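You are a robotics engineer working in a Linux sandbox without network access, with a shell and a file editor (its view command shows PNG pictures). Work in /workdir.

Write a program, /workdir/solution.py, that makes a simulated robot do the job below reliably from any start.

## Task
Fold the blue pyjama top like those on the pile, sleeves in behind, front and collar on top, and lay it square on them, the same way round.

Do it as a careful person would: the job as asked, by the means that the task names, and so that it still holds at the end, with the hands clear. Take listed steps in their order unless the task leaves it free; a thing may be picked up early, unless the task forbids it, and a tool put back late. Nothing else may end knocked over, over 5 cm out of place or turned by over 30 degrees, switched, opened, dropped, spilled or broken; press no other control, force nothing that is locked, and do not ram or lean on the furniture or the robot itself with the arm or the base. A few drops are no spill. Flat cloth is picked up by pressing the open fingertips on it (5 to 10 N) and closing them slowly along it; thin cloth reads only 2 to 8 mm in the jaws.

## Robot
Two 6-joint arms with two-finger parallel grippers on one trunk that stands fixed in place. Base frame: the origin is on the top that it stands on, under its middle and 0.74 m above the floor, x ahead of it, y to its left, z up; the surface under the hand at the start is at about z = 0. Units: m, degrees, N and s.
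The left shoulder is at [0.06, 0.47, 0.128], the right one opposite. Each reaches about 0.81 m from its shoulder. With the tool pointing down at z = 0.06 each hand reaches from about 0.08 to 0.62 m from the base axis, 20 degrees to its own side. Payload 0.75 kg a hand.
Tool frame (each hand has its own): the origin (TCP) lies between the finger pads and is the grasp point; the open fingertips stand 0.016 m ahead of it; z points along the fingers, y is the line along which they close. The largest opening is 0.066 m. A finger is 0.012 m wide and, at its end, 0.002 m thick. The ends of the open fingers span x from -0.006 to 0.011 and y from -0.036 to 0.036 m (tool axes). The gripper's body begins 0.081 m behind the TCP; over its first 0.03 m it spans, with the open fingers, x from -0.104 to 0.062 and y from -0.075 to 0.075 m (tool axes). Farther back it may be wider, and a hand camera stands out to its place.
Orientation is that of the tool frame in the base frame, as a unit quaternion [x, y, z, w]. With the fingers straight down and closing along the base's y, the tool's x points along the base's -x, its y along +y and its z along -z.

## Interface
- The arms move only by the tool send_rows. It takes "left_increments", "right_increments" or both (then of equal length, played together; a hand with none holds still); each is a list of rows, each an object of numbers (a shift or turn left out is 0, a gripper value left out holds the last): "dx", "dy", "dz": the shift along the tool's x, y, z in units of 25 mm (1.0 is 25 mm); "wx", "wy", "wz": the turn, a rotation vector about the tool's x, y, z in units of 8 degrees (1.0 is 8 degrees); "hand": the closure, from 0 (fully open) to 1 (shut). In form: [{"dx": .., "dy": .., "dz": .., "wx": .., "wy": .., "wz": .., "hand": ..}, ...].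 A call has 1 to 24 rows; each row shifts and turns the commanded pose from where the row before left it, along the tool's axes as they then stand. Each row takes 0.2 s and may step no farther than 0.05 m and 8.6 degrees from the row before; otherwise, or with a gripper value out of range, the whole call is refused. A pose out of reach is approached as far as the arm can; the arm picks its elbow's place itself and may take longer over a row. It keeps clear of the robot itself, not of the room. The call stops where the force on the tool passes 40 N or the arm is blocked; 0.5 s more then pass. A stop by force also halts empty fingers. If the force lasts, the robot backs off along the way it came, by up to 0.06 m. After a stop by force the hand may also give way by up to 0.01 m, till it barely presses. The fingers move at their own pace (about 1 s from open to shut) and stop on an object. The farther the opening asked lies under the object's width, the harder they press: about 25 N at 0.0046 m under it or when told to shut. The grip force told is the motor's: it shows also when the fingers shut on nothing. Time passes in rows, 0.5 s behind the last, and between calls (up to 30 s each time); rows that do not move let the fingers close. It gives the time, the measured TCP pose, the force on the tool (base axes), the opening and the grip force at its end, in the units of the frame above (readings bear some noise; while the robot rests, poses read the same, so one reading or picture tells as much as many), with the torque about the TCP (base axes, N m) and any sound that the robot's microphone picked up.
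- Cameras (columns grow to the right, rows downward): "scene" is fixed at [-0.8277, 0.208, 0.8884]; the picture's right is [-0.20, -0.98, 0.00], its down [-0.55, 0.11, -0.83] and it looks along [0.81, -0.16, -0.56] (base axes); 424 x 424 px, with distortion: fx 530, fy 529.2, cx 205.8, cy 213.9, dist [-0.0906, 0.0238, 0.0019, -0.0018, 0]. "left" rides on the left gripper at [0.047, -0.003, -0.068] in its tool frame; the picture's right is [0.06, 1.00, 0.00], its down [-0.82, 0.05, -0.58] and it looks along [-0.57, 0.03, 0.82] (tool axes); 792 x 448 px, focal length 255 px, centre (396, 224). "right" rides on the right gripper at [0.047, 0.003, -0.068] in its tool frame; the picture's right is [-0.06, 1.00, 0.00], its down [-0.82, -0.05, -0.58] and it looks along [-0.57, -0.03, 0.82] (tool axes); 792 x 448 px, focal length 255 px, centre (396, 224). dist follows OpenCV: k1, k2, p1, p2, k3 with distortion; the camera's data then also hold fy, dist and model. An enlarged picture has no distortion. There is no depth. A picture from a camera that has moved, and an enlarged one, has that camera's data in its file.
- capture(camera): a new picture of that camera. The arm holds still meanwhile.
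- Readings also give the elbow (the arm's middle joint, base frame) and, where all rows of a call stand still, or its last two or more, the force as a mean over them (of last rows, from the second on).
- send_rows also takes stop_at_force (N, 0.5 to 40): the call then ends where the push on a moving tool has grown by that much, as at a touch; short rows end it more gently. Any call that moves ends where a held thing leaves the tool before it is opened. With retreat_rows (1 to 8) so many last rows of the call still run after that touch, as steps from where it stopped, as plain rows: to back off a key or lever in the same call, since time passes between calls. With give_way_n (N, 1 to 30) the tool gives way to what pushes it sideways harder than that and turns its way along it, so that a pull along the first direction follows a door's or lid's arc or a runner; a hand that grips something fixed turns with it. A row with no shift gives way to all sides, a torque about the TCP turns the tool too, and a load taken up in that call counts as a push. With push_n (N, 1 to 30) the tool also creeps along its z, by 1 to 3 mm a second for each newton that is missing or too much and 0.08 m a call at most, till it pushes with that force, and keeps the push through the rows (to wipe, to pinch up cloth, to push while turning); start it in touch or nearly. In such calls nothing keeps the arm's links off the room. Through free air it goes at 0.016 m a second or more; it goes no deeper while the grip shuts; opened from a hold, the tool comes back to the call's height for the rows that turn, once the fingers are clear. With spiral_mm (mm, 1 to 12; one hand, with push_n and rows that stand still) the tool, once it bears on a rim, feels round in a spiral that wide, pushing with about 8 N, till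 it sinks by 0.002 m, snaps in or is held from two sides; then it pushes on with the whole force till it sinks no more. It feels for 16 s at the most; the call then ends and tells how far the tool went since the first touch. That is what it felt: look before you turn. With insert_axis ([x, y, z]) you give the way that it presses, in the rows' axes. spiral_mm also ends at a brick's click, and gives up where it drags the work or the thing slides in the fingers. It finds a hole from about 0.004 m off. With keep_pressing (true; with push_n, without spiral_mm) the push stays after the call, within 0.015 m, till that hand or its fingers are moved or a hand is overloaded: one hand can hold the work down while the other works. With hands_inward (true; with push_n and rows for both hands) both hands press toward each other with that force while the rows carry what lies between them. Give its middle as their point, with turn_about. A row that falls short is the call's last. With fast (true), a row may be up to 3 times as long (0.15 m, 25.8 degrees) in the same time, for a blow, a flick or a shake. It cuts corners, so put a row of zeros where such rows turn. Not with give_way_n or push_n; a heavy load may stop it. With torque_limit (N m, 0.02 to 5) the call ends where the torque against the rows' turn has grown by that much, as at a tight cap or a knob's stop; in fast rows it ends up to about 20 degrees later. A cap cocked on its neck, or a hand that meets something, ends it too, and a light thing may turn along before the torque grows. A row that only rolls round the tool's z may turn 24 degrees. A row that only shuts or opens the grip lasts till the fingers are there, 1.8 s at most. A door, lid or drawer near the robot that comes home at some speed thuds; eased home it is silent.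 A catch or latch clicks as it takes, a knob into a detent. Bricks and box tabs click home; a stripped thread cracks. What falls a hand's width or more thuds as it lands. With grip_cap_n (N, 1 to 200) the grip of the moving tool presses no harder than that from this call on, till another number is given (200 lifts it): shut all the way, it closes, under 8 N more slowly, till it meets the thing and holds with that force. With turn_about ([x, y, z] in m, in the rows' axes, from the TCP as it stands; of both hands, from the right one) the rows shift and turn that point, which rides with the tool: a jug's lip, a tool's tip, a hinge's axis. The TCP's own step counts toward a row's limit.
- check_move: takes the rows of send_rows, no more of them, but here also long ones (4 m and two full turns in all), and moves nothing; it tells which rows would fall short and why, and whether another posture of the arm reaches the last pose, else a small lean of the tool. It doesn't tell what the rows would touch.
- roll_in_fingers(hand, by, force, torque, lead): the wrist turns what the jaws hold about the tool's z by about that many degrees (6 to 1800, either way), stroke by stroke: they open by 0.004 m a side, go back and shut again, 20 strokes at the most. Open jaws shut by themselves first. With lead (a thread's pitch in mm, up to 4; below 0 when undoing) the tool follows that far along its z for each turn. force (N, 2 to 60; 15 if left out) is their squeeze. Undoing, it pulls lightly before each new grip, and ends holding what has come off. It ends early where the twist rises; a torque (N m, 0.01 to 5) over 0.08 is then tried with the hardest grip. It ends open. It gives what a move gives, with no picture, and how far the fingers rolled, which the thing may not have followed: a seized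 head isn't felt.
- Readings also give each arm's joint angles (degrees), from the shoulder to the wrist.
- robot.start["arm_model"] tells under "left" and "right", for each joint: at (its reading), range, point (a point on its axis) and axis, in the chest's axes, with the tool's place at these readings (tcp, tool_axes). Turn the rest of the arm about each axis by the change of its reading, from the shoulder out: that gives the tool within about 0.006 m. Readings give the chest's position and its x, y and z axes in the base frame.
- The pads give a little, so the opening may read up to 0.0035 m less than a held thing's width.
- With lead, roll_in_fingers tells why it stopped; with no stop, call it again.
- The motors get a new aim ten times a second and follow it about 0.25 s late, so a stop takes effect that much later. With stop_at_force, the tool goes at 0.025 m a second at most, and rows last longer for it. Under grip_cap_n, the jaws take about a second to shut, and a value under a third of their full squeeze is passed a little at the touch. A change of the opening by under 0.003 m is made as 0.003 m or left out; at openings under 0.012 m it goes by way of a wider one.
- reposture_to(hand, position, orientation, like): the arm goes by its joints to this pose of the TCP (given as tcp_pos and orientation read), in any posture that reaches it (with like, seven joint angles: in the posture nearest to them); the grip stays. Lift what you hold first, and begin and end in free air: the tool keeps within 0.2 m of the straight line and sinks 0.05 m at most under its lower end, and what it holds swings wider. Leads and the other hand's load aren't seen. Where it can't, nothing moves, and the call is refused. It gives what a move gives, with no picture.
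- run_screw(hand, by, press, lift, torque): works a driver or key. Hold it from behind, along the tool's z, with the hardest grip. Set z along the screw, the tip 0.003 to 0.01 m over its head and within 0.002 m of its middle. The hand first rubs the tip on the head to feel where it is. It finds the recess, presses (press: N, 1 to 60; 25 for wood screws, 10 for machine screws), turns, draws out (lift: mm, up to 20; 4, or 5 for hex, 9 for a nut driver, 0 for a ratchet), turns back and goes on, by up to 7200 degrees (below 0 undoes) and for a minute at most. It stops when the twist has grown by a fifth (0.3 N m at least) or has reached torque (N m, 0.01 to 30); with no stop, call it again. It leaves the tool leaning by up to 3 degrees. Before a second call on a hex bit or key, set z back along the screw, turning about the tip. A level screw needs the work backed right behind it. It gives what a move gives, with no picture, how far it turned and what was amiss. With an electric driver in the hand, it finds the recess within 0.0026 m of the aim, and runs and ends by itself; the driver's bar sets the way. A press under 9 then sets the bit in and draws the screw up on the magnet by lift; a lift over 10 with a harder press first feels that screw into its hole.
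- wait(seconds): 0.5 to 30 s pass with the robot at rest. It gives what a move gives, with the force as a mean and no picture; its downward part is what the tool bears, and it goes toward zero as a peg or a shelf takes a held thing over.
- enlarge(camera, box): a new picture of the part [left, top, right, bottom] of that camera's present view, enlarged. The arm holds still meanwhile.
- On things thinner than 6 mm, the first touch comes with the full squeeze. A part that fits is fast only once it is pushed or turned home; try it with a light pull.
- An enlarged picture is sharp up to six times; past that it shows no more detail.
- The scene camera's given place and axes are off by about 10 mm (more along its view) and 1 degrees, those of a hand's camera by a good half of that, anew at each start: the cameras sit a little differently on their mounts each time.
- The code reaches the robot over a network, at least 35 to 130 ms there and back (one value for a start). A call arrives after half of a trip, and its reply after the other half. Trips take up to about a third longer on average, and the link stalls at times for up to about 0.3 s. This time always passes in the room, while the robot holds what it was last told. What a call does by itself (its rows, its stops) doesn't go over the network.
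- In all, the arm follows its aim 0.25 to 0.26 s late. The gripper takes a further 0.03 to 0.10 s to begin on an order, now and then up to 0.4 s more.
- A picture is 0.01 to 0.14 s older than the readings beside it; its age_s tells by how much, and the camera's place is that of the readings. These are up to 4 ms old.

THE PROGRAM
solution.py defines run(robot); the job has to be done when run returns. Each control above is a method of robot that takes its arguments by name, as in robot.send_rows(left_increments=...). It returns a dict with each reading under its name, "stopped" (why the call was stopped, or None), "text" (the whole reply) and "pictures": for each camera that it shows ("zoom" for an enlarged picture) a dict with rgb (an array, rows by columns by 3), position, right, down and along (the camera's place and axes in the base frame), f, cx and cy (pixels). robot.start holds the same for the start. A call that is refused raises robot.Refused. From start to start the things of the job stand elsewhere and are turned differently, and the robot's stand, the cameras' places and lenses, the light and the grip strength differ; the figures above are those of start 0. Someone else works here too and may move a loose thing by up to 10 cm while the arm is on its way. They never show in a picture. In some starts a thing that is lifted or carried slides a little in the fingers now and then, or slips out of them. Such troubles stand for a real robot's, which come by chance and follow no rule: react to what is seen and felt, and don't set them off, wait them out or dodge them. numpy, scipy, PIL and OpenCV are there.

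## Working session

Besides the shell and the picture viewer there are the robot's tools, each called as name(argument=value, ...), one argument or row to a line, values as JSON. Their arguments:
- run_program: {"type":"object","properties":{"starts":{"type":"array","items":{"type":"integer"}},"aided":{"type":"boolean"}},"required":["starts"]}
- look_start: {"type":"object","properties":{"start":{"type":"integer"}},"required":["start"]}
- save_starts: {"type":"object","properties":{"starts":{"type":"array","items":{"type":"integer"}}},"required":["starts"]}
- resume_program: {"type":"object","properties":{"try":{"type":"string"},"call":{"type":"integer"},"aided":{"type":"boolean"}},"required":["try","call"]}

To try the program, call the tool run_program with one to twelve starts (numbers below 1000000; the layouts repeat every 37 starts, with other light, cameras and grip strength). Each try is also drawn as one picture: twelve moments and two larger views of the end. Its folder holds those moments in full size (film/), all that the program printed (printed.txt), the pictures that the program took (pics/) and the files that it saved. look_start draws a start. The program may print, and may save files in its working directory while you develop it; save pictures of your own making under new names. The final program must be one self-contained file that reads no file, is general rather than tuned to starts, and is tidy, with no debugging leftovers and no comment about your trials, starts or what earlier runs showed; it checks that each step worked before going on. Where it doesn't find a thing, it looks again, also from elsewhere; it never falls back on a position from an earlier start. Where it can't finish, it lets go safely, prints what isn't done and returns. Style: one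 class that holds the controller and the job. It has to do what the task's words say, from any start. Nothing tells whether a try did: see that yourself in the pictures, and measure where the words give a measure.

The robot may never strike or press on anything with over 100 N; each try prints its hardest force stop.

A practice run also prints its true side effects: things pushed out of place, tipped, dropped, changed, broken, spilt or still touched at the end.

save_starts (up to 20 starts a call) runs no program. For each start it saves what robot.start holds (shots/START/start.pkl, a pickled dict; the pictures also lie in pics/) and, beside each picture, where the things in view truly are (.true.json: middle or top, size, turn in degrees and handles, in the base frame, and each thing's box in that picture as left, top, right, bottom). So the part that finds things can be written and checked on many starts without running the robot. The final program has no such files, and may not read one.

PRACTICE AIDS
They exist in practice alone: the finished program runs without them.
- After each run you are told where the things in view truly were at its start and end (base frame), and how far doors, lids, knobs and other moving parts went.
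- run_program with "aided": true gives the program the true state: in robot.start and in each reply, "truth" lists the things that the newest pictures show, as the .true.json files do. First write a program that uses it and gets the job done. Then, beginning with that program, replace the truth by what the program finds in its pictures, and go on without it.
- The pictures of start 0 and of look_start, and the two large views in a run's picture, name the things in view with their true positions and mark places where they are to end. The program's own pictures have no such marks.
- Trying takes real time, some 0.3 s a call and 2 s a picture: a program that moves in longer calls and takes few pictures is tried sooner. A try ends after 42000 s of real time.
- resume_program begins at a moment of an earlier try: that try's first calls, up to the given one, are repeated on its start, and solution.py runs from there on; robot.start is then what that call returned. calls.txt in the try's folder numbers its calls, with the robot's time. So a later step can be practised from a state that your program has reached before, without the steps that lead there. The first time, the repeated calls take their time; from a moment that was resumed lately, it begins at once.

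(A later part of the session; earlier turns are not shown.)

```bash
cd /workdir && cat src/c1_push.py src/c2_spread.py
```

```text
    # -------------------------------------------------------- sliding the pile

    def viewpoint(self, hand, radius):
        """Poses from which a hand looks steeply down on the pile, with the other one out of its way."""
        place = at(self.pile, PILE_TOP)
        q = self.poses_that_show(hand, place, radius)
        if not len(q):
            return {hand: self.home(hand)}
        p, axes = forward(hand, q)
        slant = np.linalg.norm((p + axes @ self.seat[hand][0] - place)[:, :2], axis=1) / p[:, 2]
        best = np.argmin(slant + np.abs(q - inverse(hand, *self.aim(hand))).max(1) / 400)
        return {hand: (p[best], axes[best]), OTHER[hand]: self.aside(OTHER[hand])}

    def locate_pile(self, hand):
        """See where the pile now stands by its outline, from more than one side if need be."""
        for viewer, radius in ((hand, 0.14), (hand, 0.18), (OTHER[hand], 0.16)):
            self.settle_at(self.viewpoint(viewer, radius))
            rgb, shown = self.from_above(self.look(viewer), 0.045 if self.cloth.any() else 0.07)
            inside = pink_mask(np.moveaxis(rgb, -1, 0)) | green_mask(rgb) | (blue_mask(rgb) & ~self.cloth.any())
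            found = fit_square(solid(inside & shown), shown & ~grown(self.cloth, 5), self.pile)
            if found is not None:
                self.pile = found
                return
        raise RuntimeError("the pile is not in sight")

    def push_styles(self, tips):
        """For fingertip poses (x, y, heading), a bit for each of the PUSH_STYLES in which a hand can stand there."""
        corner, size, shape = np.array([-0.12, -0.7, 0.0]), np.array([0.02, 0.02, 15.0]), (33, 71, 24)
        if self.push_table is None:
            grid = np.moveaxis(np.indices(shape), 0, -1) * size + corner
            self.push_table = np.zeros(shape, np.uint8)
            for bit, (hand, style) in enumerate(PUSH_STYLES):
                fit = [reaches(hand, *pushing_pose(grid, style, z), 0.018) for z in (PUSH_LEVEL, 0.11)]
                self.push_table[fit[0] & fit[1]] |= 1 << bit
            self.push_table[[0, -1]] = self.push_table[:, [0, -1]] = 0
        x, y, turn = np.moveaxis(np.rint((tips - corner) / size).astype(int), -1, 0)
        return self.push_table[x.clip(0, shape[0] - 1), y.clip(0, shape[1] - 1), turn % shape[2]]

    def pile_room(self):
        """A function that tells how much room piles have from everything else and from the table's edge."""
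        taken = self.cloth | (np.linalg.norm(MAP, axis=2) < POST_FOOT[0]) | (np.abs(MAP[..., 0] - 0.24) > 0.31)
        for hand in SIDES:
            taken |= np.linalg.norm(MAP - SHOULDER[hand][:2], axis=2) < ARM_BASE[0] - 0.01
        distance = CELL * (ndimage.distance_transform_edt(~taken) - ndimage.distance_transform_edt(taken))
        rim = np.array([(a, b) for a in np.linspace(-1, 1, 5) for b in np.linspace(-1, 1, 5) if 1 in (abs(a), abs(b))])

        def room(piles):
            points = piles[..., None, :2] + HALF * rim @ rot(2, -piles[..., 2])[..., :2, :2]
            return np.minimum(on_map(distance, points).min(-1), self.edge - 0.07 - piles[..., 0])
        return room

    def plan_push(self, goal):
        """The first of the fewest pushes that take the pile to the goal: its side, curve, length and styles."""
        room = self.pile_room()
        margin = min(0.022, room(self.pile) - 0.003, room(goal) - 0.003)
        off_cloth = ~grown(self.cloth, 22)
        side, curve, length = np.meshgrid(np.arange(4), PUSH_CURVES, np.arange(0, 0.25, 0.015), indexing="ij")
        piles, firsts, seen, best = self.pile[None], None, set(), (pose_miss(self.pile, goal) - 0.01, None)
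        for depth in range(7):
            ends, tips = pushed(piles[:, None, None, None], side, curve, length)
            tips[..., 0, :2] -= 0.035 * direction(tips[..., 0, 2])
            styles = self.push_styles(tips) * on_map(off_cloth, tips) * (room(ends) > margin)
            styles = np.bitwise_and.accumulate(styles, axis=-1) * (length > 0)
            found = np.nonzero(styles)
            ends = ends[found]
            if not len(ends):
                break
            if firsts is None:
                firsts = np.c_[side[found[1:]], curve[found[1:]], length[found[1:]], styles[found]]
            else:
                firsts = firsts[found[0]]
            miss = pose_miss(ends, goal) + 0.004 * depth
            if miss.min() < best[0]:
                best = (miss.min(), firsts[miss.argmin()])
            if best[0] < 0.016 + 0.004 * depth:
                break
            order = np.argsort(miss)
            cells = np.rint(at(ends[order], wrap(ends[order, 2] - goal[2])) / [0.02, 0.02, 8]) @ [1e6, 1e3, 1]
            fresh = [index for index in np.sort(np.unique(cells, return_index=True)[1]) if cells[index] not in seen]
            seen.update(cells[fresh[:600]])
            piles, firsts = ends[order[fresh[:600]]], firsts[order[fresh[:600]]]
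        return best[1]

    def push(self, side, curve, length, styles):
        """Slide the pile along an arc with the tips of the open fingers. Gives the hand that did it."""
        ends, tips = pushed(self.pile, side, curve, np.linspace(0, length, 2 + int(length / 0.02)))
        before, after = (at(tip[:2] - back * direction(tip[2]), tip[2])
                         for tip, back in ((tips[0], 0.035), (tips[-1], 0.02)))
        way = np.vstack([before, before, tips, after, after])
        levels = np.r_[0.11, np.full(len(way) - 2, PUSH_LEVEL), 0.11]
        offers = []
        for bit, (hand, style) in enumerate(PUSH_STYLES):
            if int(styles) >> bit & 1:
                p, axes = pushing_pose(way, style, levels)
                reach = np.linalg.norm(p - SHOULDER[hand], axis=1).max()
                offers.append((10 * (~reaches(hand, p, axes, 0.008)).sum() + reach + 0.08 * (bit // 2), hand, p, axes))
        _, hand, p, axes = min(offers, key=lambda offer: offer[0])
        poses = [{hand: self.nearest(hand, *pose)} for pose in zip(p, axes)]
        self.travel({**poses[0], OTHER[hand]: self.aside(OTHER[hand])}, 0.0)
        self.move(poses[1], step=0.03)
        self.move(*poses[2:-1], step=0.02)
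        self.move(poses[-1])
        self.pile = ends[-1]
        return hand

    def slide_pile(self, goal, near_enough):
        """Push the pile to a pose, looking at it after every push. Tells whether it got there."""
        for _ in range(12):
            plan = self.plan_push(goal) if pose_miss(self.pile, goal) > near_enough else None
            if plan is None:
                break
            self.locate_pile(self.push(*plan))
        return pose_miss(self.pile, goal) < 1.6 * near_enough

    def stand(self):
        """Where the pile stands while the top is folded: in both hands' reach, its collar toward the middle."""
        return np.array([min(0.265 - 0.008 * self.side, self.edge - 0.12), 0.205 * self.side, 90.0 + 90.0 * self.side])

    def stage_pile(self):
        """Slide the pile to its stand, unless it is there or the top is in the way. Tells whether it moved."""
        if pose_miss(self.pile, self.stand()) < 0.035 or self.pile_room()(self.stand()) < -0.01:
            return False
        if self.pile_room()(self.stand()) < 0.03 and self.cloth.sum() * CELL ** 2 < 0.05:
            return False
        self.slide_pile(self.stand(), 0.022)
        if len(self.sights) < 2:
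            self.calibrate()
        return True

    # ------------------------------------------------------- spreading the top

    def find_top(self):
        """Look for the blue top all over the table, then at it from right above."""
        for y in (-0.1, 0.1, -0.25):
            if self.cloth.sum() * CELL ** 2 < 0.008:
                self.survey(np.array([0.3, y * self.side]))
        if self.cloth.sum() * CELL ** 2 < 0.008:
            raise RuntimeError("the blue top is not in sight")
        self.survey(MAP[self.cloth].mean(0).clip([0.2, -0.2], [0.3, 0.2]))

    def take_cuffs(self):
        """Pinch the cloth at its two farthest ends, keeping off the edges of the pile and of the table."""
        from_pile = np.abs((MAP - self.pile[:2]) @ rot(2, self.pile[2])[:2, :2]).max(-1) - HALF
        free = self.cloth & (np.abs(from_pile + 0.002) > 0.017) & (MAP[..., 0] < self.edge - 0.015)
        if free.sum() * CELL ** 2 < 0.004:
            raise RuntimeError("the blue top cannot be picked up where it lies")
        spots = dict(zip(SIDES, farthest_spots(free)))
        inward = {hand: unit(spots[OTHER[hand]] - spots[hand]) for hand in SIDES}
        poses = self.pair({hand: self.fingertip_offers(hand, at(spot, PILE_TOP * (on_map(from_pile, spot) < 0)),
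                                                       heading(inward[hand]), 20, 40) for hand, spot in spots.items()})
        return self.pinch(poses, (0.066, 0.066), {hand: 0.018 * inward[hand] for hand in SIDES}, 3.5)

    def clothesline(self, x, y, z, half, lean=15):
        return {hand: self.facing(hand, [x, y + SIGN[hand] * half, z], lean) for hand in SIDES}

    def stretch(self, y):
        """Lift the cloth and draw it out between the hands, unless it pulls at them. Tells if both still hold it."""
        self.move(self.lifted(SIDES, 0.06), self.clothesline(0.3, y, 0.25, 0.15, 30), step=0.042)
        for half in (0.21, 0.25, 0.285, 0.315, HALF_SPAN):
            if not self.holding():
                return False
            self.move(self.clothesline(0.32, y, min(0.42, half + 0.12), half, 40), step=0.042)
            if sum(SIGN[hand] * (self.aim(hand)[0] - self.pose(hand)[0])[1] for hand in SIDES) > 0.024:
                return False
        return self.holding()

    def spread(self, toward):
        """Hang the top by its cuffs and lay it down doubled over, its collar toward +x or -x."""
        y, hem = -0.115 * self.side, min(0.16, self.edge - 0.27) if toward < 0 else min(0.48, self.edge - 0.02)
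        way = [self.clothesline(max(hem - toward * on, 0.125), y, z, HALF_SPAN) for on, z in SPREAD_WAY]
        way.append(self.clothesline(hem - toward * 0.22, y - 0.06 * self.side, 0.09, 0.26))
        if self.take_cuffs() and self.stretch(y) and self.carry(way[:1], 0.04):
            self.carry(way[1:], 0.035)
        self.let_go()

    def see_top(self, toward):
        self.survey(np.array([0.3, -0.115 * self.side]))
        return measure_top(self.cloth, self.mosaic, np.array([toward, 0.0]))

    def align(self, top):
        """Draw the yoke over the body by both sides of its collar, till that lies at the hem."""
        along, shift = top["axes"][:, 0], top["length"] - top["star"] - COLLAR
        yaw, tilt, roll = (a.ravel() for a in np.meshgrid([-10, 0, 10], np.arange(-40, 41, 5.0), [0, 180]))
        offers, nudges = {}, {}
        for out in (top["axes"][:, 1], -top["axes"][:, 1]):
            hand = SIDES[int(out[1] < 0)]
            spot = top["origin"] + (top["star"] + NECK_PINCH[0]) * along + NECK_PINCH[1] * out
            p, axes = touching(spot, tool(heading(-out) + yaw, tilt, roll))
            offers[hand] = (p, axes, tilt ** 2 + yaw ** 2 + 0.05 * inverse(hand, p, axes)[:, 5] ** 2)
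            nudges[hand] = 0.004 * out - 0.006 * along
        if self.pinch(self.pair(offers), NECK_OPENINGS, nudges, NECK_FORCE):
            poses = {hand: self.aim(hand) for hand in SIDES}
            self.move(*[{hand: self.nearest(hand, at(p[:2] + on * along + [0, 0.003 * SIGN[hand]], z), axes)
                         for hand, (p, axes) in poses.items()}
                        for on, z in ((0, 0.07), (shift - 0.01, 0.066), (shift + 0.008, 0.024))], step=0.025)
        self.release(0.03)

    def lay_out(self):
        """Spread the top and even it up, looking at it after every step and starting over if need be.

        Gives its measures.
        """
        toward = -self.side
        for attempt in range(7):
            self.find_top()
            self.spread(toward)
            top = self.see_top(toward)
            if self.stage_pile():
                top = self.see_top(toward)
            for _ in range(3):
                if top and top["length"] - top["star"] - COLLAR > 0.018:
                    self.align(top)
                    top = self.see_top(toward)
            if top and top["length"] + top["star"] > SMOOTH_LENGTH - 0.003 * attempt:
                return top
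            if big_star(self.cloth, self.mosaic) is None and self.cloth.sum() * CELL ** 2 > 0.07:
                toward = -toward
        raise RuntimeError("the blue top does not come to lie flat")

    def let_go(self):
        """Open the hands and lift them clear; what they hold up in the air is first lowered beside the pile."""
        if any(self.gap(hand) < 0.02 and self.aim(hand)[0][2] > 0.15 for hand in SIDES):
            half = max(abs(self.aim("left")[0][1] - self.aim("right")[0][1]) / 2, 0.1)
            self.move(self.clothesline(0.27, -0.12 * self.side, self.aim("left")[0][2].clip(0.3, 0.45), min(half, 0.2)),
                      self.clothesline(0.27, -0.14 * self.side, 0.12, min(half, 0.2)))
        self.release(0.066)
```

```bash
cd /workdir && cat src/c3_fold.py src/z_run.py src/e16.py; cat build.sh final.sh
```

```text
    # --------------------------------------------------- folding onto the pile

    def spot_pile(self):
        """See exactly where the pile stands, by its print."""
        for hand in sorted(SIDES, key=lambda hand: -SIGN[hand] * self.side):
            self.settle_at(self.viewpoint(hand, 0.12))
            sight = self.sight_pile(hand)[1]
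            if sight:
                seen = [on_plane(sight, pixel, STARS[star, 2])[:2] for pixel, star in zip(sight["pixels"], sight["stars"])]
                yaw, shift = fit_rigid(STARS[sight["stars"], :2], np.array(seen))
                self.pile = np.r_[shift, yaw]
                return
        self.locate_pile(hand)

    def fold_onto_pile(self, top):
        """Pinch the top along one side fold, hang it over the pile and lay it down in pleats. Tells if it held."""
        toward, sign = top["axes"][:, 0], np.sign(top["axes"][1, 1] * self.side)
        inner, outer = SIDES[self.side > 0], SIDES[self.side < 0]
        ends = {inner: min(top["star"] + SIDE_PINCH[0], top["length"] - 0.02), outer: FOLD_MARGIN}
        span, off_middle = ends[inner] - ends[outer], (ends[inner] + ends[outer] - top["length"]) / 2
        start, facing = heading(toward), {inner: 180, outer: 0}
        lying, goal = top["origin"] + top["length"] / 2 * toward, start + wrap(self.pile[2] + 90 - start)
        yaw, lean = (a.ravel() for a in np.meshgrid(np.arange(-30, 31, 5.0), np.arange(-45, 46, 2.5)))
        last = grips = self.pair({hand: (*touching(top["origin"] + top["axes"] @ [ends[hand], sign * SIDE_PINCH[1]],
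                                                   tool(start + facing[hand] + yaw, lean)),
                                         0.3 * (lean - SIDE_LEAN) ** 2 + 4 * yaw ** 2) for hand in SIDES})
        leans = {hand: np.degrees(np.arcsin(grips[hand][1][:2, 2] @ direction(start + facing[hand]))) for hand in SIDES}
        stages = [[(lying + moved * (self.pile[:2] - lying), start + turned * (goal - start), across, 0, z, 0, 0)
                   for moved, turned, across, z in RISE]]
        stages += [[(self.pile[:2] - DRIFT, goal, across, on, PILE_TOP + z, tilt, skew)
                    for across, on, z, tilt, skew in stage] for stage in [HANG] + PLEATS]
        for stage in stages:
            for index, (middle, angle, across, on, z, tilt, skew) in enumerate(stage):
                ahead, out = direction(angle), sign * direction(angle + 90)
                centre = at(middle + (on + off_middle) * ahead + across * out, z)
                half = at(np.sqrt(span ** 2 - tilt ** 2 - skew ** 2) * ahead - skew * out, -tilt) / 2
                last = stage[index] = self.carrying({inner: (centre + half, angle + 180, leans[inner], 1.0),
                                                     outer: (centre - half, angle, leans[outer], 4.0)}, last)
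        nudges = {hand: 0.004 * way * toward - 0.004 * sign * top["axes"][:, 1] for hand, way in ((inner, 0), (outer, 1))}
        if not (self.pinch(grips, LINE_OPENINGS, nudges, least=ALL_LAYERS) and self.lay(*stages)):
            self.let_go()
            return False
        self.hold_still(SIDES, [0.6, 0.6])
        swept = {hand: (self.aim(hand)[0] + at(SWEEP * out, 0.0), self.aim(hand)[1]) for hand in SIDES}
        self.move(*[{hand: self.nearest(hand, p - back * axes[:, 2], axes) for hand, (p, axes) in swept.items()}
                    for back in (0.0, 0.04)], step=0.02)
        self.move(self.lifted(SIDES, 0.08))
        return True

    def lay(self, rise, hang, *pleats):
        """Carry the pinched top through its poses, letting it hang still before it is lowered. Tells if it held."""
        if not (self.carry(rise, 0.04) and self.carry(hang, 0.02)):
            return False
        self.state = self.robot.wait(seconds=1.0)
        return all(self.carry(pleat, 0.022) for pleat in pleats)

    def outline(self):
        """The cells that the blue top covers on the pile, in the pile's axes."""
        hand = SIDES[self.side < 0]
        self.settle_at({hand: self.overhead(hand, at(self.pile, 0.07), 0.42), OTHER[hand]: self.aside(OTHER[hand])})
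        rgb, shown = self.from_above(self.look(hand), 0.062)
        cells = MAP[largest_blob(opened(solid(blue_mask(rgb) & shown), 3))]
        return (cells - self.pile[:2]) @ rot(2, self.pile[2])[:2, :2]

    def tuck(self, side, place, reach, edge, level):
        """Scoop up what peeks out at a place on one side of the folded top, and push it in just above the pile."""
        axes, rim, clear = rot(2, self.pile[2] + 90 * side)[:2, :2], HALF + 0.018, max(reach, HALF) + 0.025
        profile = [(clear, 0.13), (clear, 0.038), (rim, 0.038), (rim, level + 0.003)]
        profile += [(out, level) for out in np.linspace(rim, edge - TUCK_DEPTH, 5)[1:]]
        way = [at(self.pile[:2] + axes @ [out, place], z) for out, z in profile + [(clear, level + 0.003)]]
        hand = SIDES[self.side < 0]
        p, leans, cost = self.fingertip_offers(hand, way[1], heading(-axes[:, 0]), TUCK_LEAN, 20, 90)
        if not np.isfinite(cost[reaches(hand, p, leans)]).any():
            return
        lean = self.cheapest(hand, p, leans, cost)[1]
        self.travel({hand: self.nearest(hand, *touching(way[0][:2], lean, way[0][2]))}, 1.0)
        self.feel_along(hand, way[1:], lean)
        self.move(self.lifted([hand], 0.08))

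    def neaten(self):
        """Tuck in what peeks out of the folded top, unless that shoves it along. Tells whether it lies square."""
        strokes, first = [STROKES[:count] for count in (1, 2, 1, 3)], None
        while True:
            cells = self.outline()
            if not len(cells):
                return False
            places, reach, edges = np.transpose([side_profile(cells, side) for side in range(4)])
            first = edges if first is None else first
            peeks = reach - np.maximum(edges, HALF - 0.008)
            worth = np.array([len(left) > 0 for left in strokes]) & (peeks < 0.09) & (np.roll(edges - first, 2) < 0.01)
            excess = (peeks - PEEKS) * worth
            if excess.max() <= 0:
                return (peeks < np.maximum(PEEKS, 0.015)).all() and (np.abs(edges - HALF) < 0.025).all()
            side = excess.argmax()
            beside, level = strokes[side].pop(0)
            self.tuck(side, places[side] + beside, reach[side], min(edges[side], HALF + 0.005), level)

    # ----------------------------------------------------------------- the job

    def fold(self):
        """Fold the top onto the pile. Tells whether it lies there neatly."""
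        self.calibrate()
        self.side = 1 if self.pile[1] > 0 else -1
        self.survey(np.array([0.3, -0.08 * self.side]))
        self.edge = far_edge(self.mosaic)
        self.locate_pile(SIDES[self.side < 0])
        self.stage_pile()
        for _ in range(3):
            top = self.lay_out()
            self.spot_pile()
            if self.fold_onto_pile(top):
                self.cloth[:] = False
                return self.neaten()
        raise RuntimeError("the blue top keeps slipping from the fingers")

    def put_pile_back(self):
        """Slide the pile back to where it stood. Tells whether it is there."""
        return self.pile_home is None or self.slide_pile(self.pile_home, 0.022)

    def withdraw(self):
        """Let go of whatever the hands still hold, and take them out of the way."""
        if min(self.gap(hand) for hand in SIDES) < 0.05:
            self.let_go()
        self.travel({hand: self.aside(hand) for hand in SIDES})
        return True

    def work(self):
        """Do the job, and tell what is left undone."""
        for step, lack in ((self.fold, "The blue top does not lie neatly on the pile"),
                           (self.withdraw, "The hands are not clear"),
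                           (self.put_pile_back, "The pile is not back in its place"),
                           (self.withdraw, "The hands are not clear")):
            try:
                if not step():
                    print(f"{lack}.")
            except (RuntimeError, self.robot.Refused) as trouble:
                print(f"{lack}: {trouble}.")


def run(robot):
    Folder(robot).work()
def varied(tilt, on, skew):
    hang = [(a, o, z, tilt, 0.0) for a, o, z, t, k in HANG]
    return dict(HANG=hang, PLEATS=[[(0.01, 0.1, 0.515, tilt, 0.0), (0.09, 0.09, 0.415, tilt, 0.0)],
          [(-0.04, on[0], 0.29, tilt, skew / 3), (-0.132, on[1], 0.215, tilt, skew)],
          [(-0.1, 0.7 * on[1], 0.205, tilt, 0.8 * skew), (-0.022, 0.3 * on[1], 0.175, 0.6 * tilt, 0.4 * skew)], PLEATS[3]])
VARS = [dict(), varied(0.01, (0.03, 0.012), -0.025), varied(0.03, (0.06, 0.04), 0.0)]
STARTS = [233, 247, 225, 232, 238, 245, 226, 227, 255, 223, 231, 235]
PLAN = {n: VARS[k % 3] for k, n in enumerate(STARTS)}
def experiment(f):
    V = PLAN.get(f.number(), {}); globals().update(V); print(V); f.tag = "heap"
    try:
        print("NEAT", f.fold())
    except GiveUp:
        print(traceback.format_exc()); f.let_go()
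    print("BACK", f.put_pile_back()); f.finish()
#!/bin/bash
# build.sh EXPERIMENT : development build
cd /workdir; cat src/a_head.py src/b_ctrl.py src/c[0-9]_*.py src/dev.py src/$1.py > solution.py; cp solution.py tools/sol.py; python3 -m py_compile solution.py && date
#!/bin/bash
# final.sh : the build without development aids
cd /workdir; cat src/a_head.py src/b_ctrl.py src/c[0-9]_*.py src/z_run.py > solution.py; python3 -m py_compile solution.py && date
```

```bash
cd /workdir && cat src/dev.py; cat tools/fp.py
```

```text
GiveUp = RuntimeError

import time, pickle, traceback
np.set_printoptions(precision=3, suppress=True, linewidth=220)
_print = print
LOG = None
def print(*a, **k):
    global LOG
    if __name__ == "sol":
        return _print(*a, **k)
    LOG = LOG or open("log.txt", "w")
    _print(*a, **k, file=LOG); LOG.flush()
KNOWN = ("t:", "left_", "right_", "chest", "left joints", "right joints")
class Spy:
    def __init__(s, robot):
        s.r = robot; s.start = robot.start; s.Refused = robot.Refused; s.n = 0; s.T = {}; s.t0 = time.time(); s.t = 0; s.note(robot.start)
    def note(s, out):
        for t in out.get("truth") or []: s.T[t["name"].replace("folded ", "").split()[0]] = t
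    def __getattr__(s, name):
        def call(**kw):
            out = getattr(s.r, name)(**kw); s.n += 1
            s.t = out.get("t", s.t); s.note(out)
            extra = [l for l in out["text"].split("\n") if not l.startswith(KNOWN) and l != "taken" and not l.startswith("stops so far")]
            if extra and name not in ("check_move", "enlarge"): print(f"   #{s.n} {name} {[k for k in kw if 'incr' not in k]}:", " | ".join(extra)[:400])
            return out
        return call
class DevFolder(Folder):
    tag = "top"
    def __init__(s, robot):
        s.resumed = robot.start["t"] > 1
        if not s.resumed:
            return super().__init__(Spy(robot))
        import glob
        s.robot, s.state, s.push_table = Spy(robot), robot.start, None
        fs = sorted(glob.glob(f"/workdir/runs/{globals().get('FROM', '*')}_start{s.number()}/k*.pkl"), key=lambda f: f.split("/k")[-1])
        f = [f for f in fs if robot.start["t"] - float(f.split("_")[-1][:-4]) > -0.1][-1]; print("resumed", f); s.later = fs[fs.index(f) + 1:]
        k = pickle.load(open(f, "rb")); s.__dict__.update(k); s.robot.n = k["n"]; s.robot.T = {**k.get("T", {}), **s.robot.T}; s.state = robot.start if "left_tcp_pos" in robot.start else k["state"]
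        s.brightest = {h: v.astype("f4") / 100 for h, v in s.brightest.items()}; s.mosaic = s.mosaic.astype("f4") / 180
    def blue(s): return s.robot.T.get("blue")
    def true_pile(s, name="pink"):
        t = s.robot.T.get(name); return np.r_[t["centre"][:2], t["yaw"]] if t else np.zeros(3)
    def show(s, tag):
        print(f"[{tag}] #{s.robot.n} t={s.robot.t} wall={time.time()-s.robot.t0:.0f}", *[f"| {h[0]} {s.pose(h)[0]} e{((s.pose(h)[0]-s.aim(h)[0])*1000).round()} F{s.state[h+'_force']} g{s.gap(h)*1000:.1f}" for h in SIDES])
    def tell(s):
        b = s.blue()
        if b: print("      truth", b["own_corners"], b["neck"], b["top_z"], b["corners"])
    def scene(s, tag, c=(0.3, 0, 0.1), rad=0.45):
        if not hasattr(s.robot, "cam") or not isinstance(s.robot.cam, dict):
            s.robot.cam = (s.robot.start.get("pictures") or {}).get("scene") or s.robot.capture(camera="scene")["pictures"]["scene"]
        p = s.robot.cam
        v = np.array(c) - p["position"]; z = v @ p["along"]
        u, w = p["cx"] + p["f"] * (v @ p["right"]) / z, p["cy"] + p["f"] * (v @ p["down"]) / z; r = min(p["f"] * rad / z, 212)
        u, w = np.clip([u, w], r, 424 - r)
        im = s.robot.enlarge(camera="scene", box=[int(b) for b in (u - r, w - r, u + r, w + r)])["pictures"]["zoom"]["rgb"]
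        s.save(tag, im); s.show(tag); s.tell()
    def number(s):
        import os
        return int(os.getcwd().split("start")[-1]) if "start" in os.getcwd() else s.fake_number
    def draw(s, tag, mosaic, marks=(), mask=None):
        im = np.ascontiguousarray(np.clip(mosaic * 220, 0, 255).astype(np.uint8))
        cv2.imwrite(f"m{s.robot.n:03d}_{tag}.png", np.clip(mosaic * 180, 0, 255).astype(np.uint8)[..., ::-1])
        if mask is not None: cv2.drawContours(im, cv2.findContours(mask.astype("u1"), 0, 1)[0], -1, (255, 140, 0), 1)
        b = s.blue(); pt = lambda p: tuple(int(round(c)) for c in to_cell(np.array(p)))
        for k, p in enumerate(b["own_corners"] + [b["neck"]] if b else []): cv2.circle(im, pt(p), 2, (255, 0, 0) if k < 2 else (255, 255, 0), -1)
        for p in marks: cv2.circle(im, pt(p), 3, (0, 255, 0), 1)
        im[::50, ::50] = 0
        s.save(tag, im.transpose(1, 0, 2)[::-1, ::-1][30:390, 50:650])
    def survey(s, centre):
        super().survey(np.array(centre[:2], float)); s.draw(s.tag, s.mosaic, mask=s.cloth); s.show(s.tag); s.tell(); s.keep()
    def calibrate(s):
        super().calibrate(); s.show("cal"); print("misses", s.fit_errors().round(2), "pile", s.pile, "true", s.true_pile(), "home", s.pile_home, [len(a) for a in s.sights])
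    def find_top(s):
        s.tag = "heap"; super().find_top()
    def spread(s, toward):
        super().spread(toward); s.tag = "L"
    def align(s, top):
        super().align(top); s.tag = "A"
    def see_top(s, toward):
        top = super().see_top(toward); print("TOP", {k: np.round(v, 3).tolist() for k, v in top.items()} if top else None); return top
    def spot_pile(s):
        super().spot_pile(); print("spot", s.pile, s.true_pile())
    def slide_pile(s, goal, near):
        r = super().slide_pile(goal, near); print("SLID", r, "goal", goal, "seen", s.pile, "true", s.true_pile()); return r
    def fold_onto_pile(s, top):
        r = super().fold_onto_pile(top); print("FOLD", r)
        if r: s.tag = "folded"; s.keep(); s.finish()
        return r
    def outline(s):
        c = super().outline(); s.show("outline"); s.keep()
        im = s.rectified(s.last_view, 0.062, s.pile)
        m = np.zeros((170, 170), "u1"); ij = np.rint(c / 0.002 * [1, -1] + 85).astype(int).clip(0, 169); m[ij[:, 1], ij[:, 0]] = 1
        cv2.drawContours(im, [2 * k for k in cv2.findContours(closed(m, 1).astype("u1"), 0, 1)[0]], -1, (255, 255, 0), 1); s.save("out", im)
        if len(c): print("   sides", [tuple(int(round(1000 * v)) for v in side_profile(c, k)) for k in range(4)], "pile", s.true_pile(), "seen", s.pile)
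        return c
    def look(s, hand, box=None):
        v = super().look(hand, box); s.robot.view = v; return v
    last_view = property(lambda s: s.robot.view)
    def tuck(s, *a):
        print("TUCK", np.array(a)); super().tuck(*a); s.show("tucked")
    def feel_along(s, hand, way, axes):
        move = s.move; L = []
        def logged(*a, **k):
            r = move(*a, **k); p, R = s.pose(hand); t = p + TIP * R[:, 2]; L.append((*s.inpile([t])[0], round(1000 * (p[2] - touching(p[:2], R)[0][2])))); return r
        s.move = logged; super().feel_along(hand, way, axes); del s.move; print("      tips", L, "lean", np.degrees(np.arccos(-axes[2, 2])).round())
    def push(s, *plan):
        h = super().push(*plan); print("push", np.array(plan), h, "expect", s.pile); return h
    def locate_pile(s, hand):
        super().locate_pile(hand); print(f"   t={s.robot.t} seen", s.pile, "pink", s.true_pile(), "green", s.true_pile("green"))
    def play(s, paths, grip=None, **options):
        P = {h: [np.array(a) for a in zip(s.aim(h), *paths.get(h, []))] for h in SIDES}
        sep = separation(P["left"], P["right"]).min(); cl = min(clearance(h, *P[h]).min() for h in paths)
        if not (sep > 0.008 and cl > 0.002): print(f"   !! #{s.robot.n + 1} separation {sep:.3f} clearance {cl:.3f}")
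        return super().play(paths, grip, **options)
    def keep(s):
        k = {a: b for a, b in s.__dict__.items() if a not in ("robot", "push_table", "resumed", "later") and not callable(b)}
        k.update(brightest={h: (s.brightest[h] * 100).clip(0, 255).astype("u1") for h in SIDES}, mosaic=(s.mosaic * 180).clip(0, 255).astype("u1"), n=s.robot.n, T=s.robot.T, state={a: b for a, b in s.state.items() if a != "pictures"})
        pickle.dump(k, open(f"k{s.robot.n:03d}_{s.robot.t:.1f}.pkl", "wb"))
    def save(s, tag, im):
        cv2.imwrite(f"s{s.robot.n:03d}_{tag}.jpg", np.ascontiguousarray(im[..., ::-1]))
def run(robot):
    f = DevFolder(robot)
    try:
        experiment(f)
    except Exception:
        print(traceback.format_exc()); _print(traceback.format_exc()[-300:])
def _stretch(s, y):
    r = Folder.stretch(s, y); s.show(f"stretch {r}"); s.tell(); return r
def _pinch(s, *a, **k):
    r = Folder.pinch(s, *a, **k); s.show(f"pinch {r}"); return r
def _press(s, hands, closure, force):
    Folder.press(s, hands, closure, force); print(f"      press #{s.robot.n}", round((1 - closure[0]) * 66), {h: round(s.gap(h) * 1000, 1) for h in hands})
def _inpile(s, pts):
    p = s.true_pile(); return ((np.array(pts)[:, :2] - p[:2]) @ rot(2, p[2])[:2, :2] * 1000).round().astype(int).tolist()
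def _both(s, tag):
    s.scene(tag, at(s.pile, {"z0": 0.3, "z1": 0.2}.get(tag, 0.13)), {"z0": 0.36, "z1": 0.26}.get(tag, 0.2)); b = s.blue()
    print("      in pile: hands", s.inpile([s.pose(h)[0] for h in SIDES]), "cuffs/shoulders/neck", s.inpile(b["own_corners"] + [b["neck"]]), "z", [round(1000 * c[2]) for c in b["own_corners"] + [b["neck"]]])
def _lay(s, rise, hang, *pleats):
    if not (s.carry(rise, 0.04) and s.carry(hang, 0.02)): return False
    s.state = s.robot.wait(seconds=1.0); s.both("z0")
    for k, part in enumerate(pleats):
        if not s.carry(part, 0.022): s.show("lost"); return False
        s.both(f"z{k + 1}")
    return True
def _zoom(s, h, rad=0.15):
    v = s.look(h); px = project(v, at(s.pile[:2] + rad * 1.1 * direction(np.arange(0, 360, 30)), 0.06))[0]
    return s.look(h, s.box_around(px, 0))
def _finish(s, sides=True):
    h = SIDES[s.side < 0]
    s.settle_at({h: s.overhead(h, at(s.pile, 0.07), 0.42), OTHER[h]: s.aside(OTHER[h])}); v = s.zoom(h); ims = [s.rectified(v)]; views = [v]
    for h, k in ((h, -1), (OTHER[h], 1)) if sides else ():
        d = direction(s.pile[2] + 90) * k
        try: pose = s.nearest(h, at(s.pile[:2] + 0.25 * d, 0.085), tool(heading(-d), 10))
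        except GiveUp: continue
        s.settle_at({h: s.nearest(h, pose[0] + 0.12 * UP, pose[1]), OTHER[h]: s.aside(OTHER[h])}); s.move({h: pose}); v = s.look(h)
        px = project(v, np.vstack([at(s.pile[:2] + 0.16 * direction(s.pile[2] + np.arange(45, 360, 90)), z) for z in (0.02, 0.1)]))[0]
        v = s.look(h, s.box_around(px, 0)); views.append(v); s.move(s.lifted([h], 0.12))
        g = np.stack(np.meshgrid(np.arange(-260, 260), -np.arange(-170, 170)), -1) * 0.00058; c = at(s.pile[:2], 0.055); fw = unit(c - v["origin"]); rt = unit(np.cross(fw, UP))
        px = project(v, c + g[..., :1] * rt + g[..., 1:] * np.cross(rt, fw))[0].astype("f4")
        ims.append((cv2.remap(v["rgb"].astype("f4") / v["white"], px, None, cv2.INTER_LINEAR) * 220).clip(0, 255).astype("u1"))
    s.travel({h: s.aside(h) for h in SIDES}); s.save("end", np.hstack(ims)); pickle.dump((views, s.pile, s.true_pile(), s.blue()), open(f"v{s.robot.n:03d}.pkl", "wb"))
    b = s.blue()
    if b: print("RESULT corners", s.inpile(b["corners"]), "own", s.inpile(b["own_corners"] + [b["neck"]]), "centre", s.inpile([b["centre"]]), b["centre"][2], "top", b["top_z"], "open", b["lies_open"], "pile", s.true_pile(), s.true_pile("green"))
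def _rectified(s, v, z=0.07, p=None):
    p = s.true_pile() if p is None else p; g = np.stack(np.meshgrid(np.arange(-170, 170), -np.arange(-170, 170)), -1) * 0.001
    px = project(v, at(g @ rot(2, p[2])[:2, :2].T + s.pile[:2], z))[0].astype("f4")
    im = np.ascontiguousarray((cv2.remap(cv2.GaussianBlur(v["rgb"].astype("f4"), (0, 0), 0.7) / v["white"], px, None, cv2.INTER_LINEAR) * 220).clip(0, 255).astype("u1"))
    cv2.rectangle(im, (68, 68), (272, 272), (255, 0, 0), 1); return im
def _carrying(s, holds, before):
    try: r = Folder.carrying(s, holds, before)
    except GiveUp: print("!! carry", holds); raise
    def ang(h):
        z = rot(2, -holds[h][1]) @ r[h][1][:, 2]; return f"lean {np.degrees(np.arcsin(z[0])):3.0f}/{holds[h][2]:3.0f} cant {angle_of(-z[2], z[1]):3.0f}"
    print("      carry", *[f"{h[0]} {holds[h][0]} {ang(h)} q {inverse(h, *r[h]).round()}" for h in SIDES])
    return r
for _n in "stretch pinch press inpile both lay zoom finish rectified carrying".split(): setattr(DevFolder, _n, globals()["_" + _n])

def next_variant(variants):
    """The resume experiments take their variants in turn from a queue file."""
    import os
    f = "/workdir/queue.txt"; q = open(f).read().split(); open(f, "w").write(" ".join(q[1:]))
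    print("VARIANT", q[0]); open("variant.txt", "w").write(q[0]); return variants[q[0]]
def from_hang(f):
    """Replays the fold dry up to the hang, then goes on for real."""
    top = measure_top(f.cloth, f.mosaic, np.array([-f.side, 0.0])); f.pile = pickle.load(open(f.later[0], "rb"))["pile"]
    def dry(paths, grip=None, **o):
        for h, path in paths.items():
            for pose in path: f.row(h, inverse(h, *pose), None)
        return True
    f.play = dry; f.pinch = lambda *a, **k: True
    def lay(rise, hang, *pleats):
        f.move(*rise, step=0.04); f.move(*hang, step=0.02)
        del f.play, f.pinch; f.show("hang")
        for k, part in enumerate(pleats):
            f.move(*part, step=0.022)
            if k in globals().get("SHOTS", ()): f.both(f"z{k + 1}")
        return True
    f.lay = lay; f.fold_onto_pile(top)
"""fp.py RUN start first_call out [last_call]: the hand pictures of a try from a call on."""
import sys,glob,cv2; sys.path.insert(0,'/workdir/tools')
from pk import sheet
from replay import pics_of_call
run,s,a,out=sys.argv[1],sys.argv[2],int(sys.argv[3]),sys.argv[4]; b=int(sys.argv[5]) if len(sys.argv)>5 else 9999
ims=[]
for n,f in pics_of_call(f'/workdir/runs/{run}_start{s}').items():
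    if a<=n<=b:
        im=cv2.imread(f); cv2.putText(im,f"{s} #{n} {f.split('/')[-1][4:-4]}",(5,40),0,1.3,(0,0,255),3); ims.append(im)
print(len(ims)); sheet(ims,out,int(sys.argv[6]) if len(sys.argv)>6 else 210)
```

View /workdir/v/n.png

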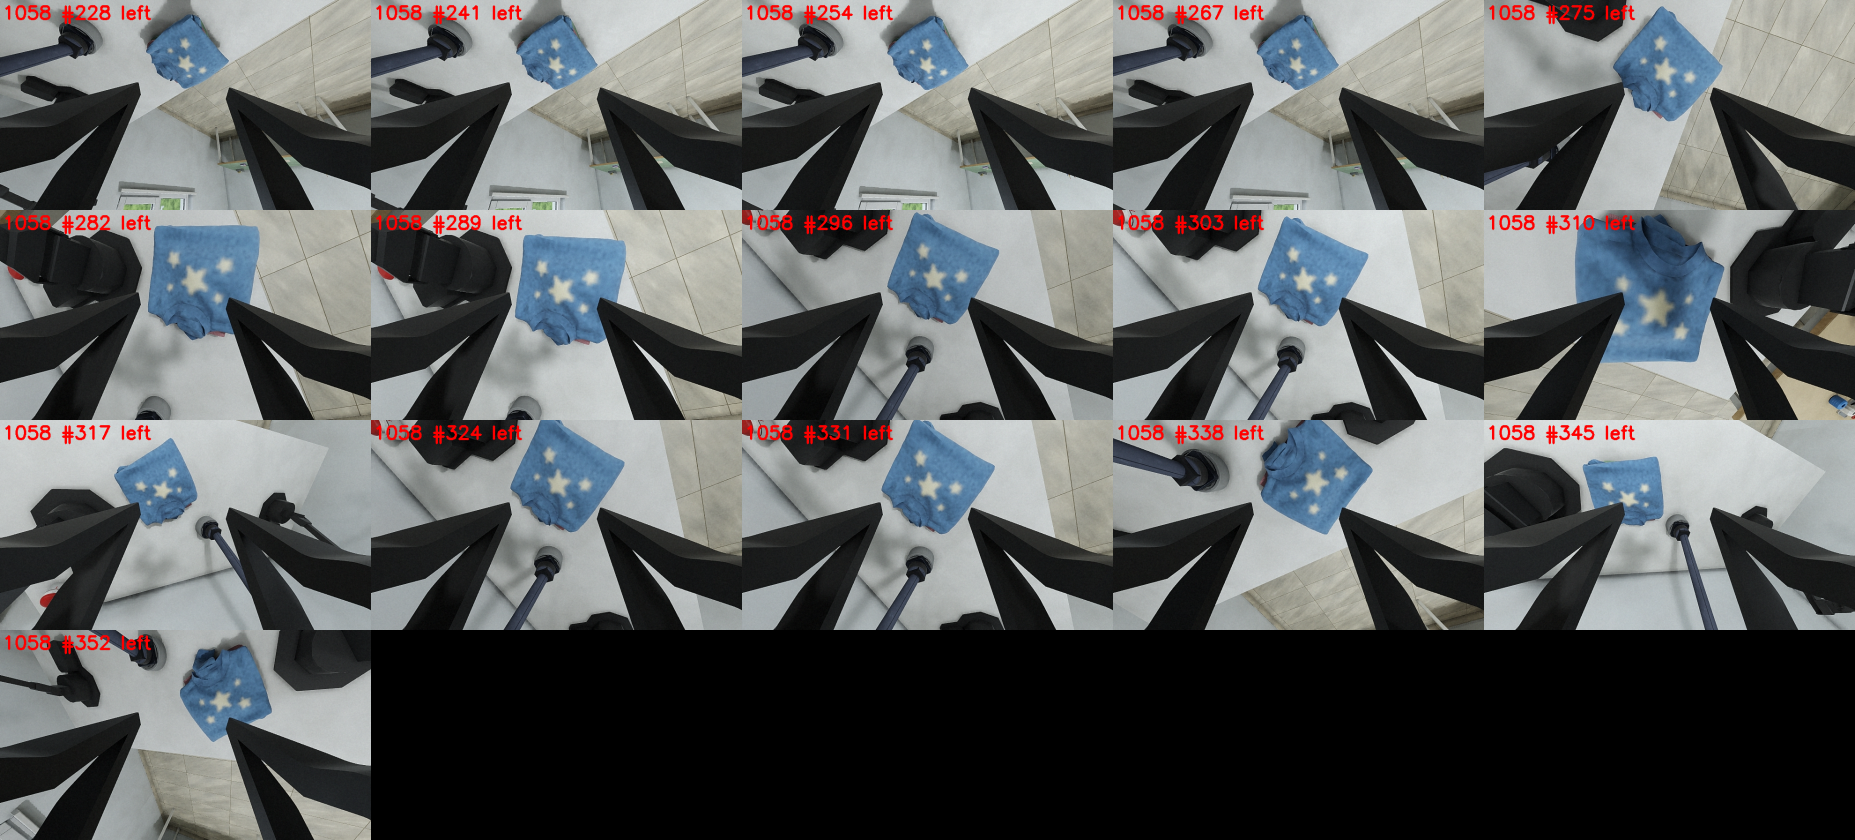

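```bash
cd /workdir && cat tools/replay.py; ls runs/041_start1058 runs/041_start1058/film; cat runs/041_start1058/printed.txt; tail -n +200 runs/041_start1058/calls.txt | cut -c1-150 | head -120
```

```text
"""Offline views from a try's pictures."""
import sys,glob,json,pickle,numpy as np,cv2
sys.path.insert(0,'/workdir/tools'); import sol
def folder(run,s,k=-1):
    d=f'/workdir/runs/{run}_start{s}'; c=pickle.load(open(sorted(glob.glob(d+'/k*.pkl'))[k],'rb'))
    f=sol.Folder.__new__(sol.Folder); f.__dict__.update(c); f.brightest={h:v.astype('f4')/100 for h,v in c['brightest'].items()}; f.dir=d; f.mosaic=f.mosaic.astype('f4')/180
    return f
def picture(path):
    j=json.load(open(path[:-4]+'.json'))
    return dict(rgb=cv2.imread(path)[...,::-1].copy(),position=np.array(j['position']),right=j['right'],down=j['down'],along=j['along'],f=j['f'],cx=j['cx'],cy=j['cy'])
def view(f,path,hand=None):
    hand=hand or ('left' if 'left' in path.split('/')[-1] else 'right'); pic=picture(path)
    class R:
        def capture(s,camera): return dict(pictures={hand:pic})
    f.robot=R(); return sol.Folder.look(f,hand)
def pics_of_call(d):
    """call number -> picture path"""
    calls=[l.split() for l in open(d+'/calls.txt')]; fs=[p for p in sorted(glob.glob(d+'/pics/*.png')) if not p.split('/')[-1].startswith('000')]
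    ns=[int(c[0]) for c in calls if c[3] in ('capture','enlarge')]
    return dict(zip(ns,fs))
def survey_views(run,s,k):
    f=folder(run,s,k); P=pics_of_call(f.dir); return f,[view(f,P[n]) for n in sorted(P) if n<=f.n][-4:] if 0 else [view(f,P[n]) for n in [n for n in sorted(P) if n<=f.n][-4:]]
runs/041_start1058:
calls.txt
film
film.png
pics
printed.txt
solution.py

runs/041_start1058/film:
00_0s.png
01_23s.png
02_45s.png
03_77s.png
04_101s.png
05_127s.png
06_149s.png
07_188s.png
08_239s.png
09_298s.png
10_374s.png
11_444s.png
The blue top does not lie neatly on the pile.
200 219.9 s send_rows
201 221.0 s wait
202 221.1 s capture
203 221.3 s capture
204 223.6 s send_rows
205 224.7 s wait
206 224.8 s capture
207 224.9 s enlarge
208 231.8 s send_rows
209 233.1 s send_rows
210 234.3 s send_rows
211 235.1 s send_rows
212 238.5 s send_rows
213 239.5 s send_rows
214 240.3 s send_rows
215 241.2 s send_rows
216 242.0 s send_rows
217 243.6 s wait
218 244.4 s send_rows
219 248.8 s send_rows
220 253.5 s send_rows
221 255.5 s send_rows
222 257.9 s send_rows
223 259.4 s send_rows
224 260.8 s send_rows
225 262.0 s send_rows
226 266.8 s send_rows
227 267.9 s wait
228 268.0 s capture
229 269.9 s send_rows
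230 271.5 s send_rows
231 272.5 s send_rows
232 273.6 s send_rows
233 274.4 s send_rows
234 275.2 s send_rows
235 276.0 s send_rows
236 276.8 s send_rows
237 278.0 s send_rows
238 279.2 s send_rows
239 281.0 s send_rows
240 282.1 s wait
241 282.2 s capture
242 284.2 s send_rows
243 285.8 s send_rows
244 286.9 s send_rows
245 287.9 s send_rows
246 288.7 s send_rows
247 289.7 s send_rows
248 290.5 s send_rows
249 291.3 s send_rows
250 292.5 s send_rows
251 293.5 s send_rows
252 295.4 s send_rows
253 296.4 s wait
254 296.6 s capture
255 298.4 s send_rows
256 300.0 s send_rows
257 300.9 s send_rows
258 301.9 s send_rows
259 302.8 s send_rows
260 303.6 s send_rows
261 304.4 s send_rows
262 305.2 s send_rows
263 306.4 s send_rows
264 307.6 s send_rows
265 309.6 s send_rows
266 310.7 s wait
267 310.8 s capture
268 312.5 s send_rows
269 315.0 s send_rows
270 316.4 s send_rows
271 320.4 s send_rows
272 321.6 s send_rows
273 323.1 s send_rows
274 324.2 s wait
275 324.3 s capture
276 326.7 s send_rows
277 328.1 s send_rows
278 330.7 s send_rows
279 331.9 s send_rows
280 333.6 s send_rows
281 334.6 s wait
282 334.8 s capture
283 337.2 s send_rows
284 338.6 s send_rows
285 340.6 s send_rows
286 341.8 s send_rows
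287 343.5 s send_rows
288 344.6 s wait
289 344.6 s capture
290 347.0 s send_rows
291 348.4 s send_rows
292 352.8 s send_rows
293 354.0 s send_rows
294 355.7 s send_rows
295 356.8 s wait
296 356.9 s capture
297 359.0 s send_rows
298 360.4 s send_rows
299 362.2 s send_rows
300 363.5 s send_rows
301 365.2 s send_rows
302 366.3 s wait
303 366.4 s capture
304 369.9 s send_rows
305 371.2 s send_rows
306 374.5 s send_rows
307 375.7 s send_rows
308 377.3 s send_rows
309 378.4 s wait
310 378.5 s capture
311 382.4 s send_rows
312 383.8 s send_rows
313 386.5 s send_rows
314 387.7 s send_rows
315 389.3 s send_rows
316 390.4 s wait
317 390.5 s capture
318 392.8 s send_rows
319 394.2 s send_rows
```

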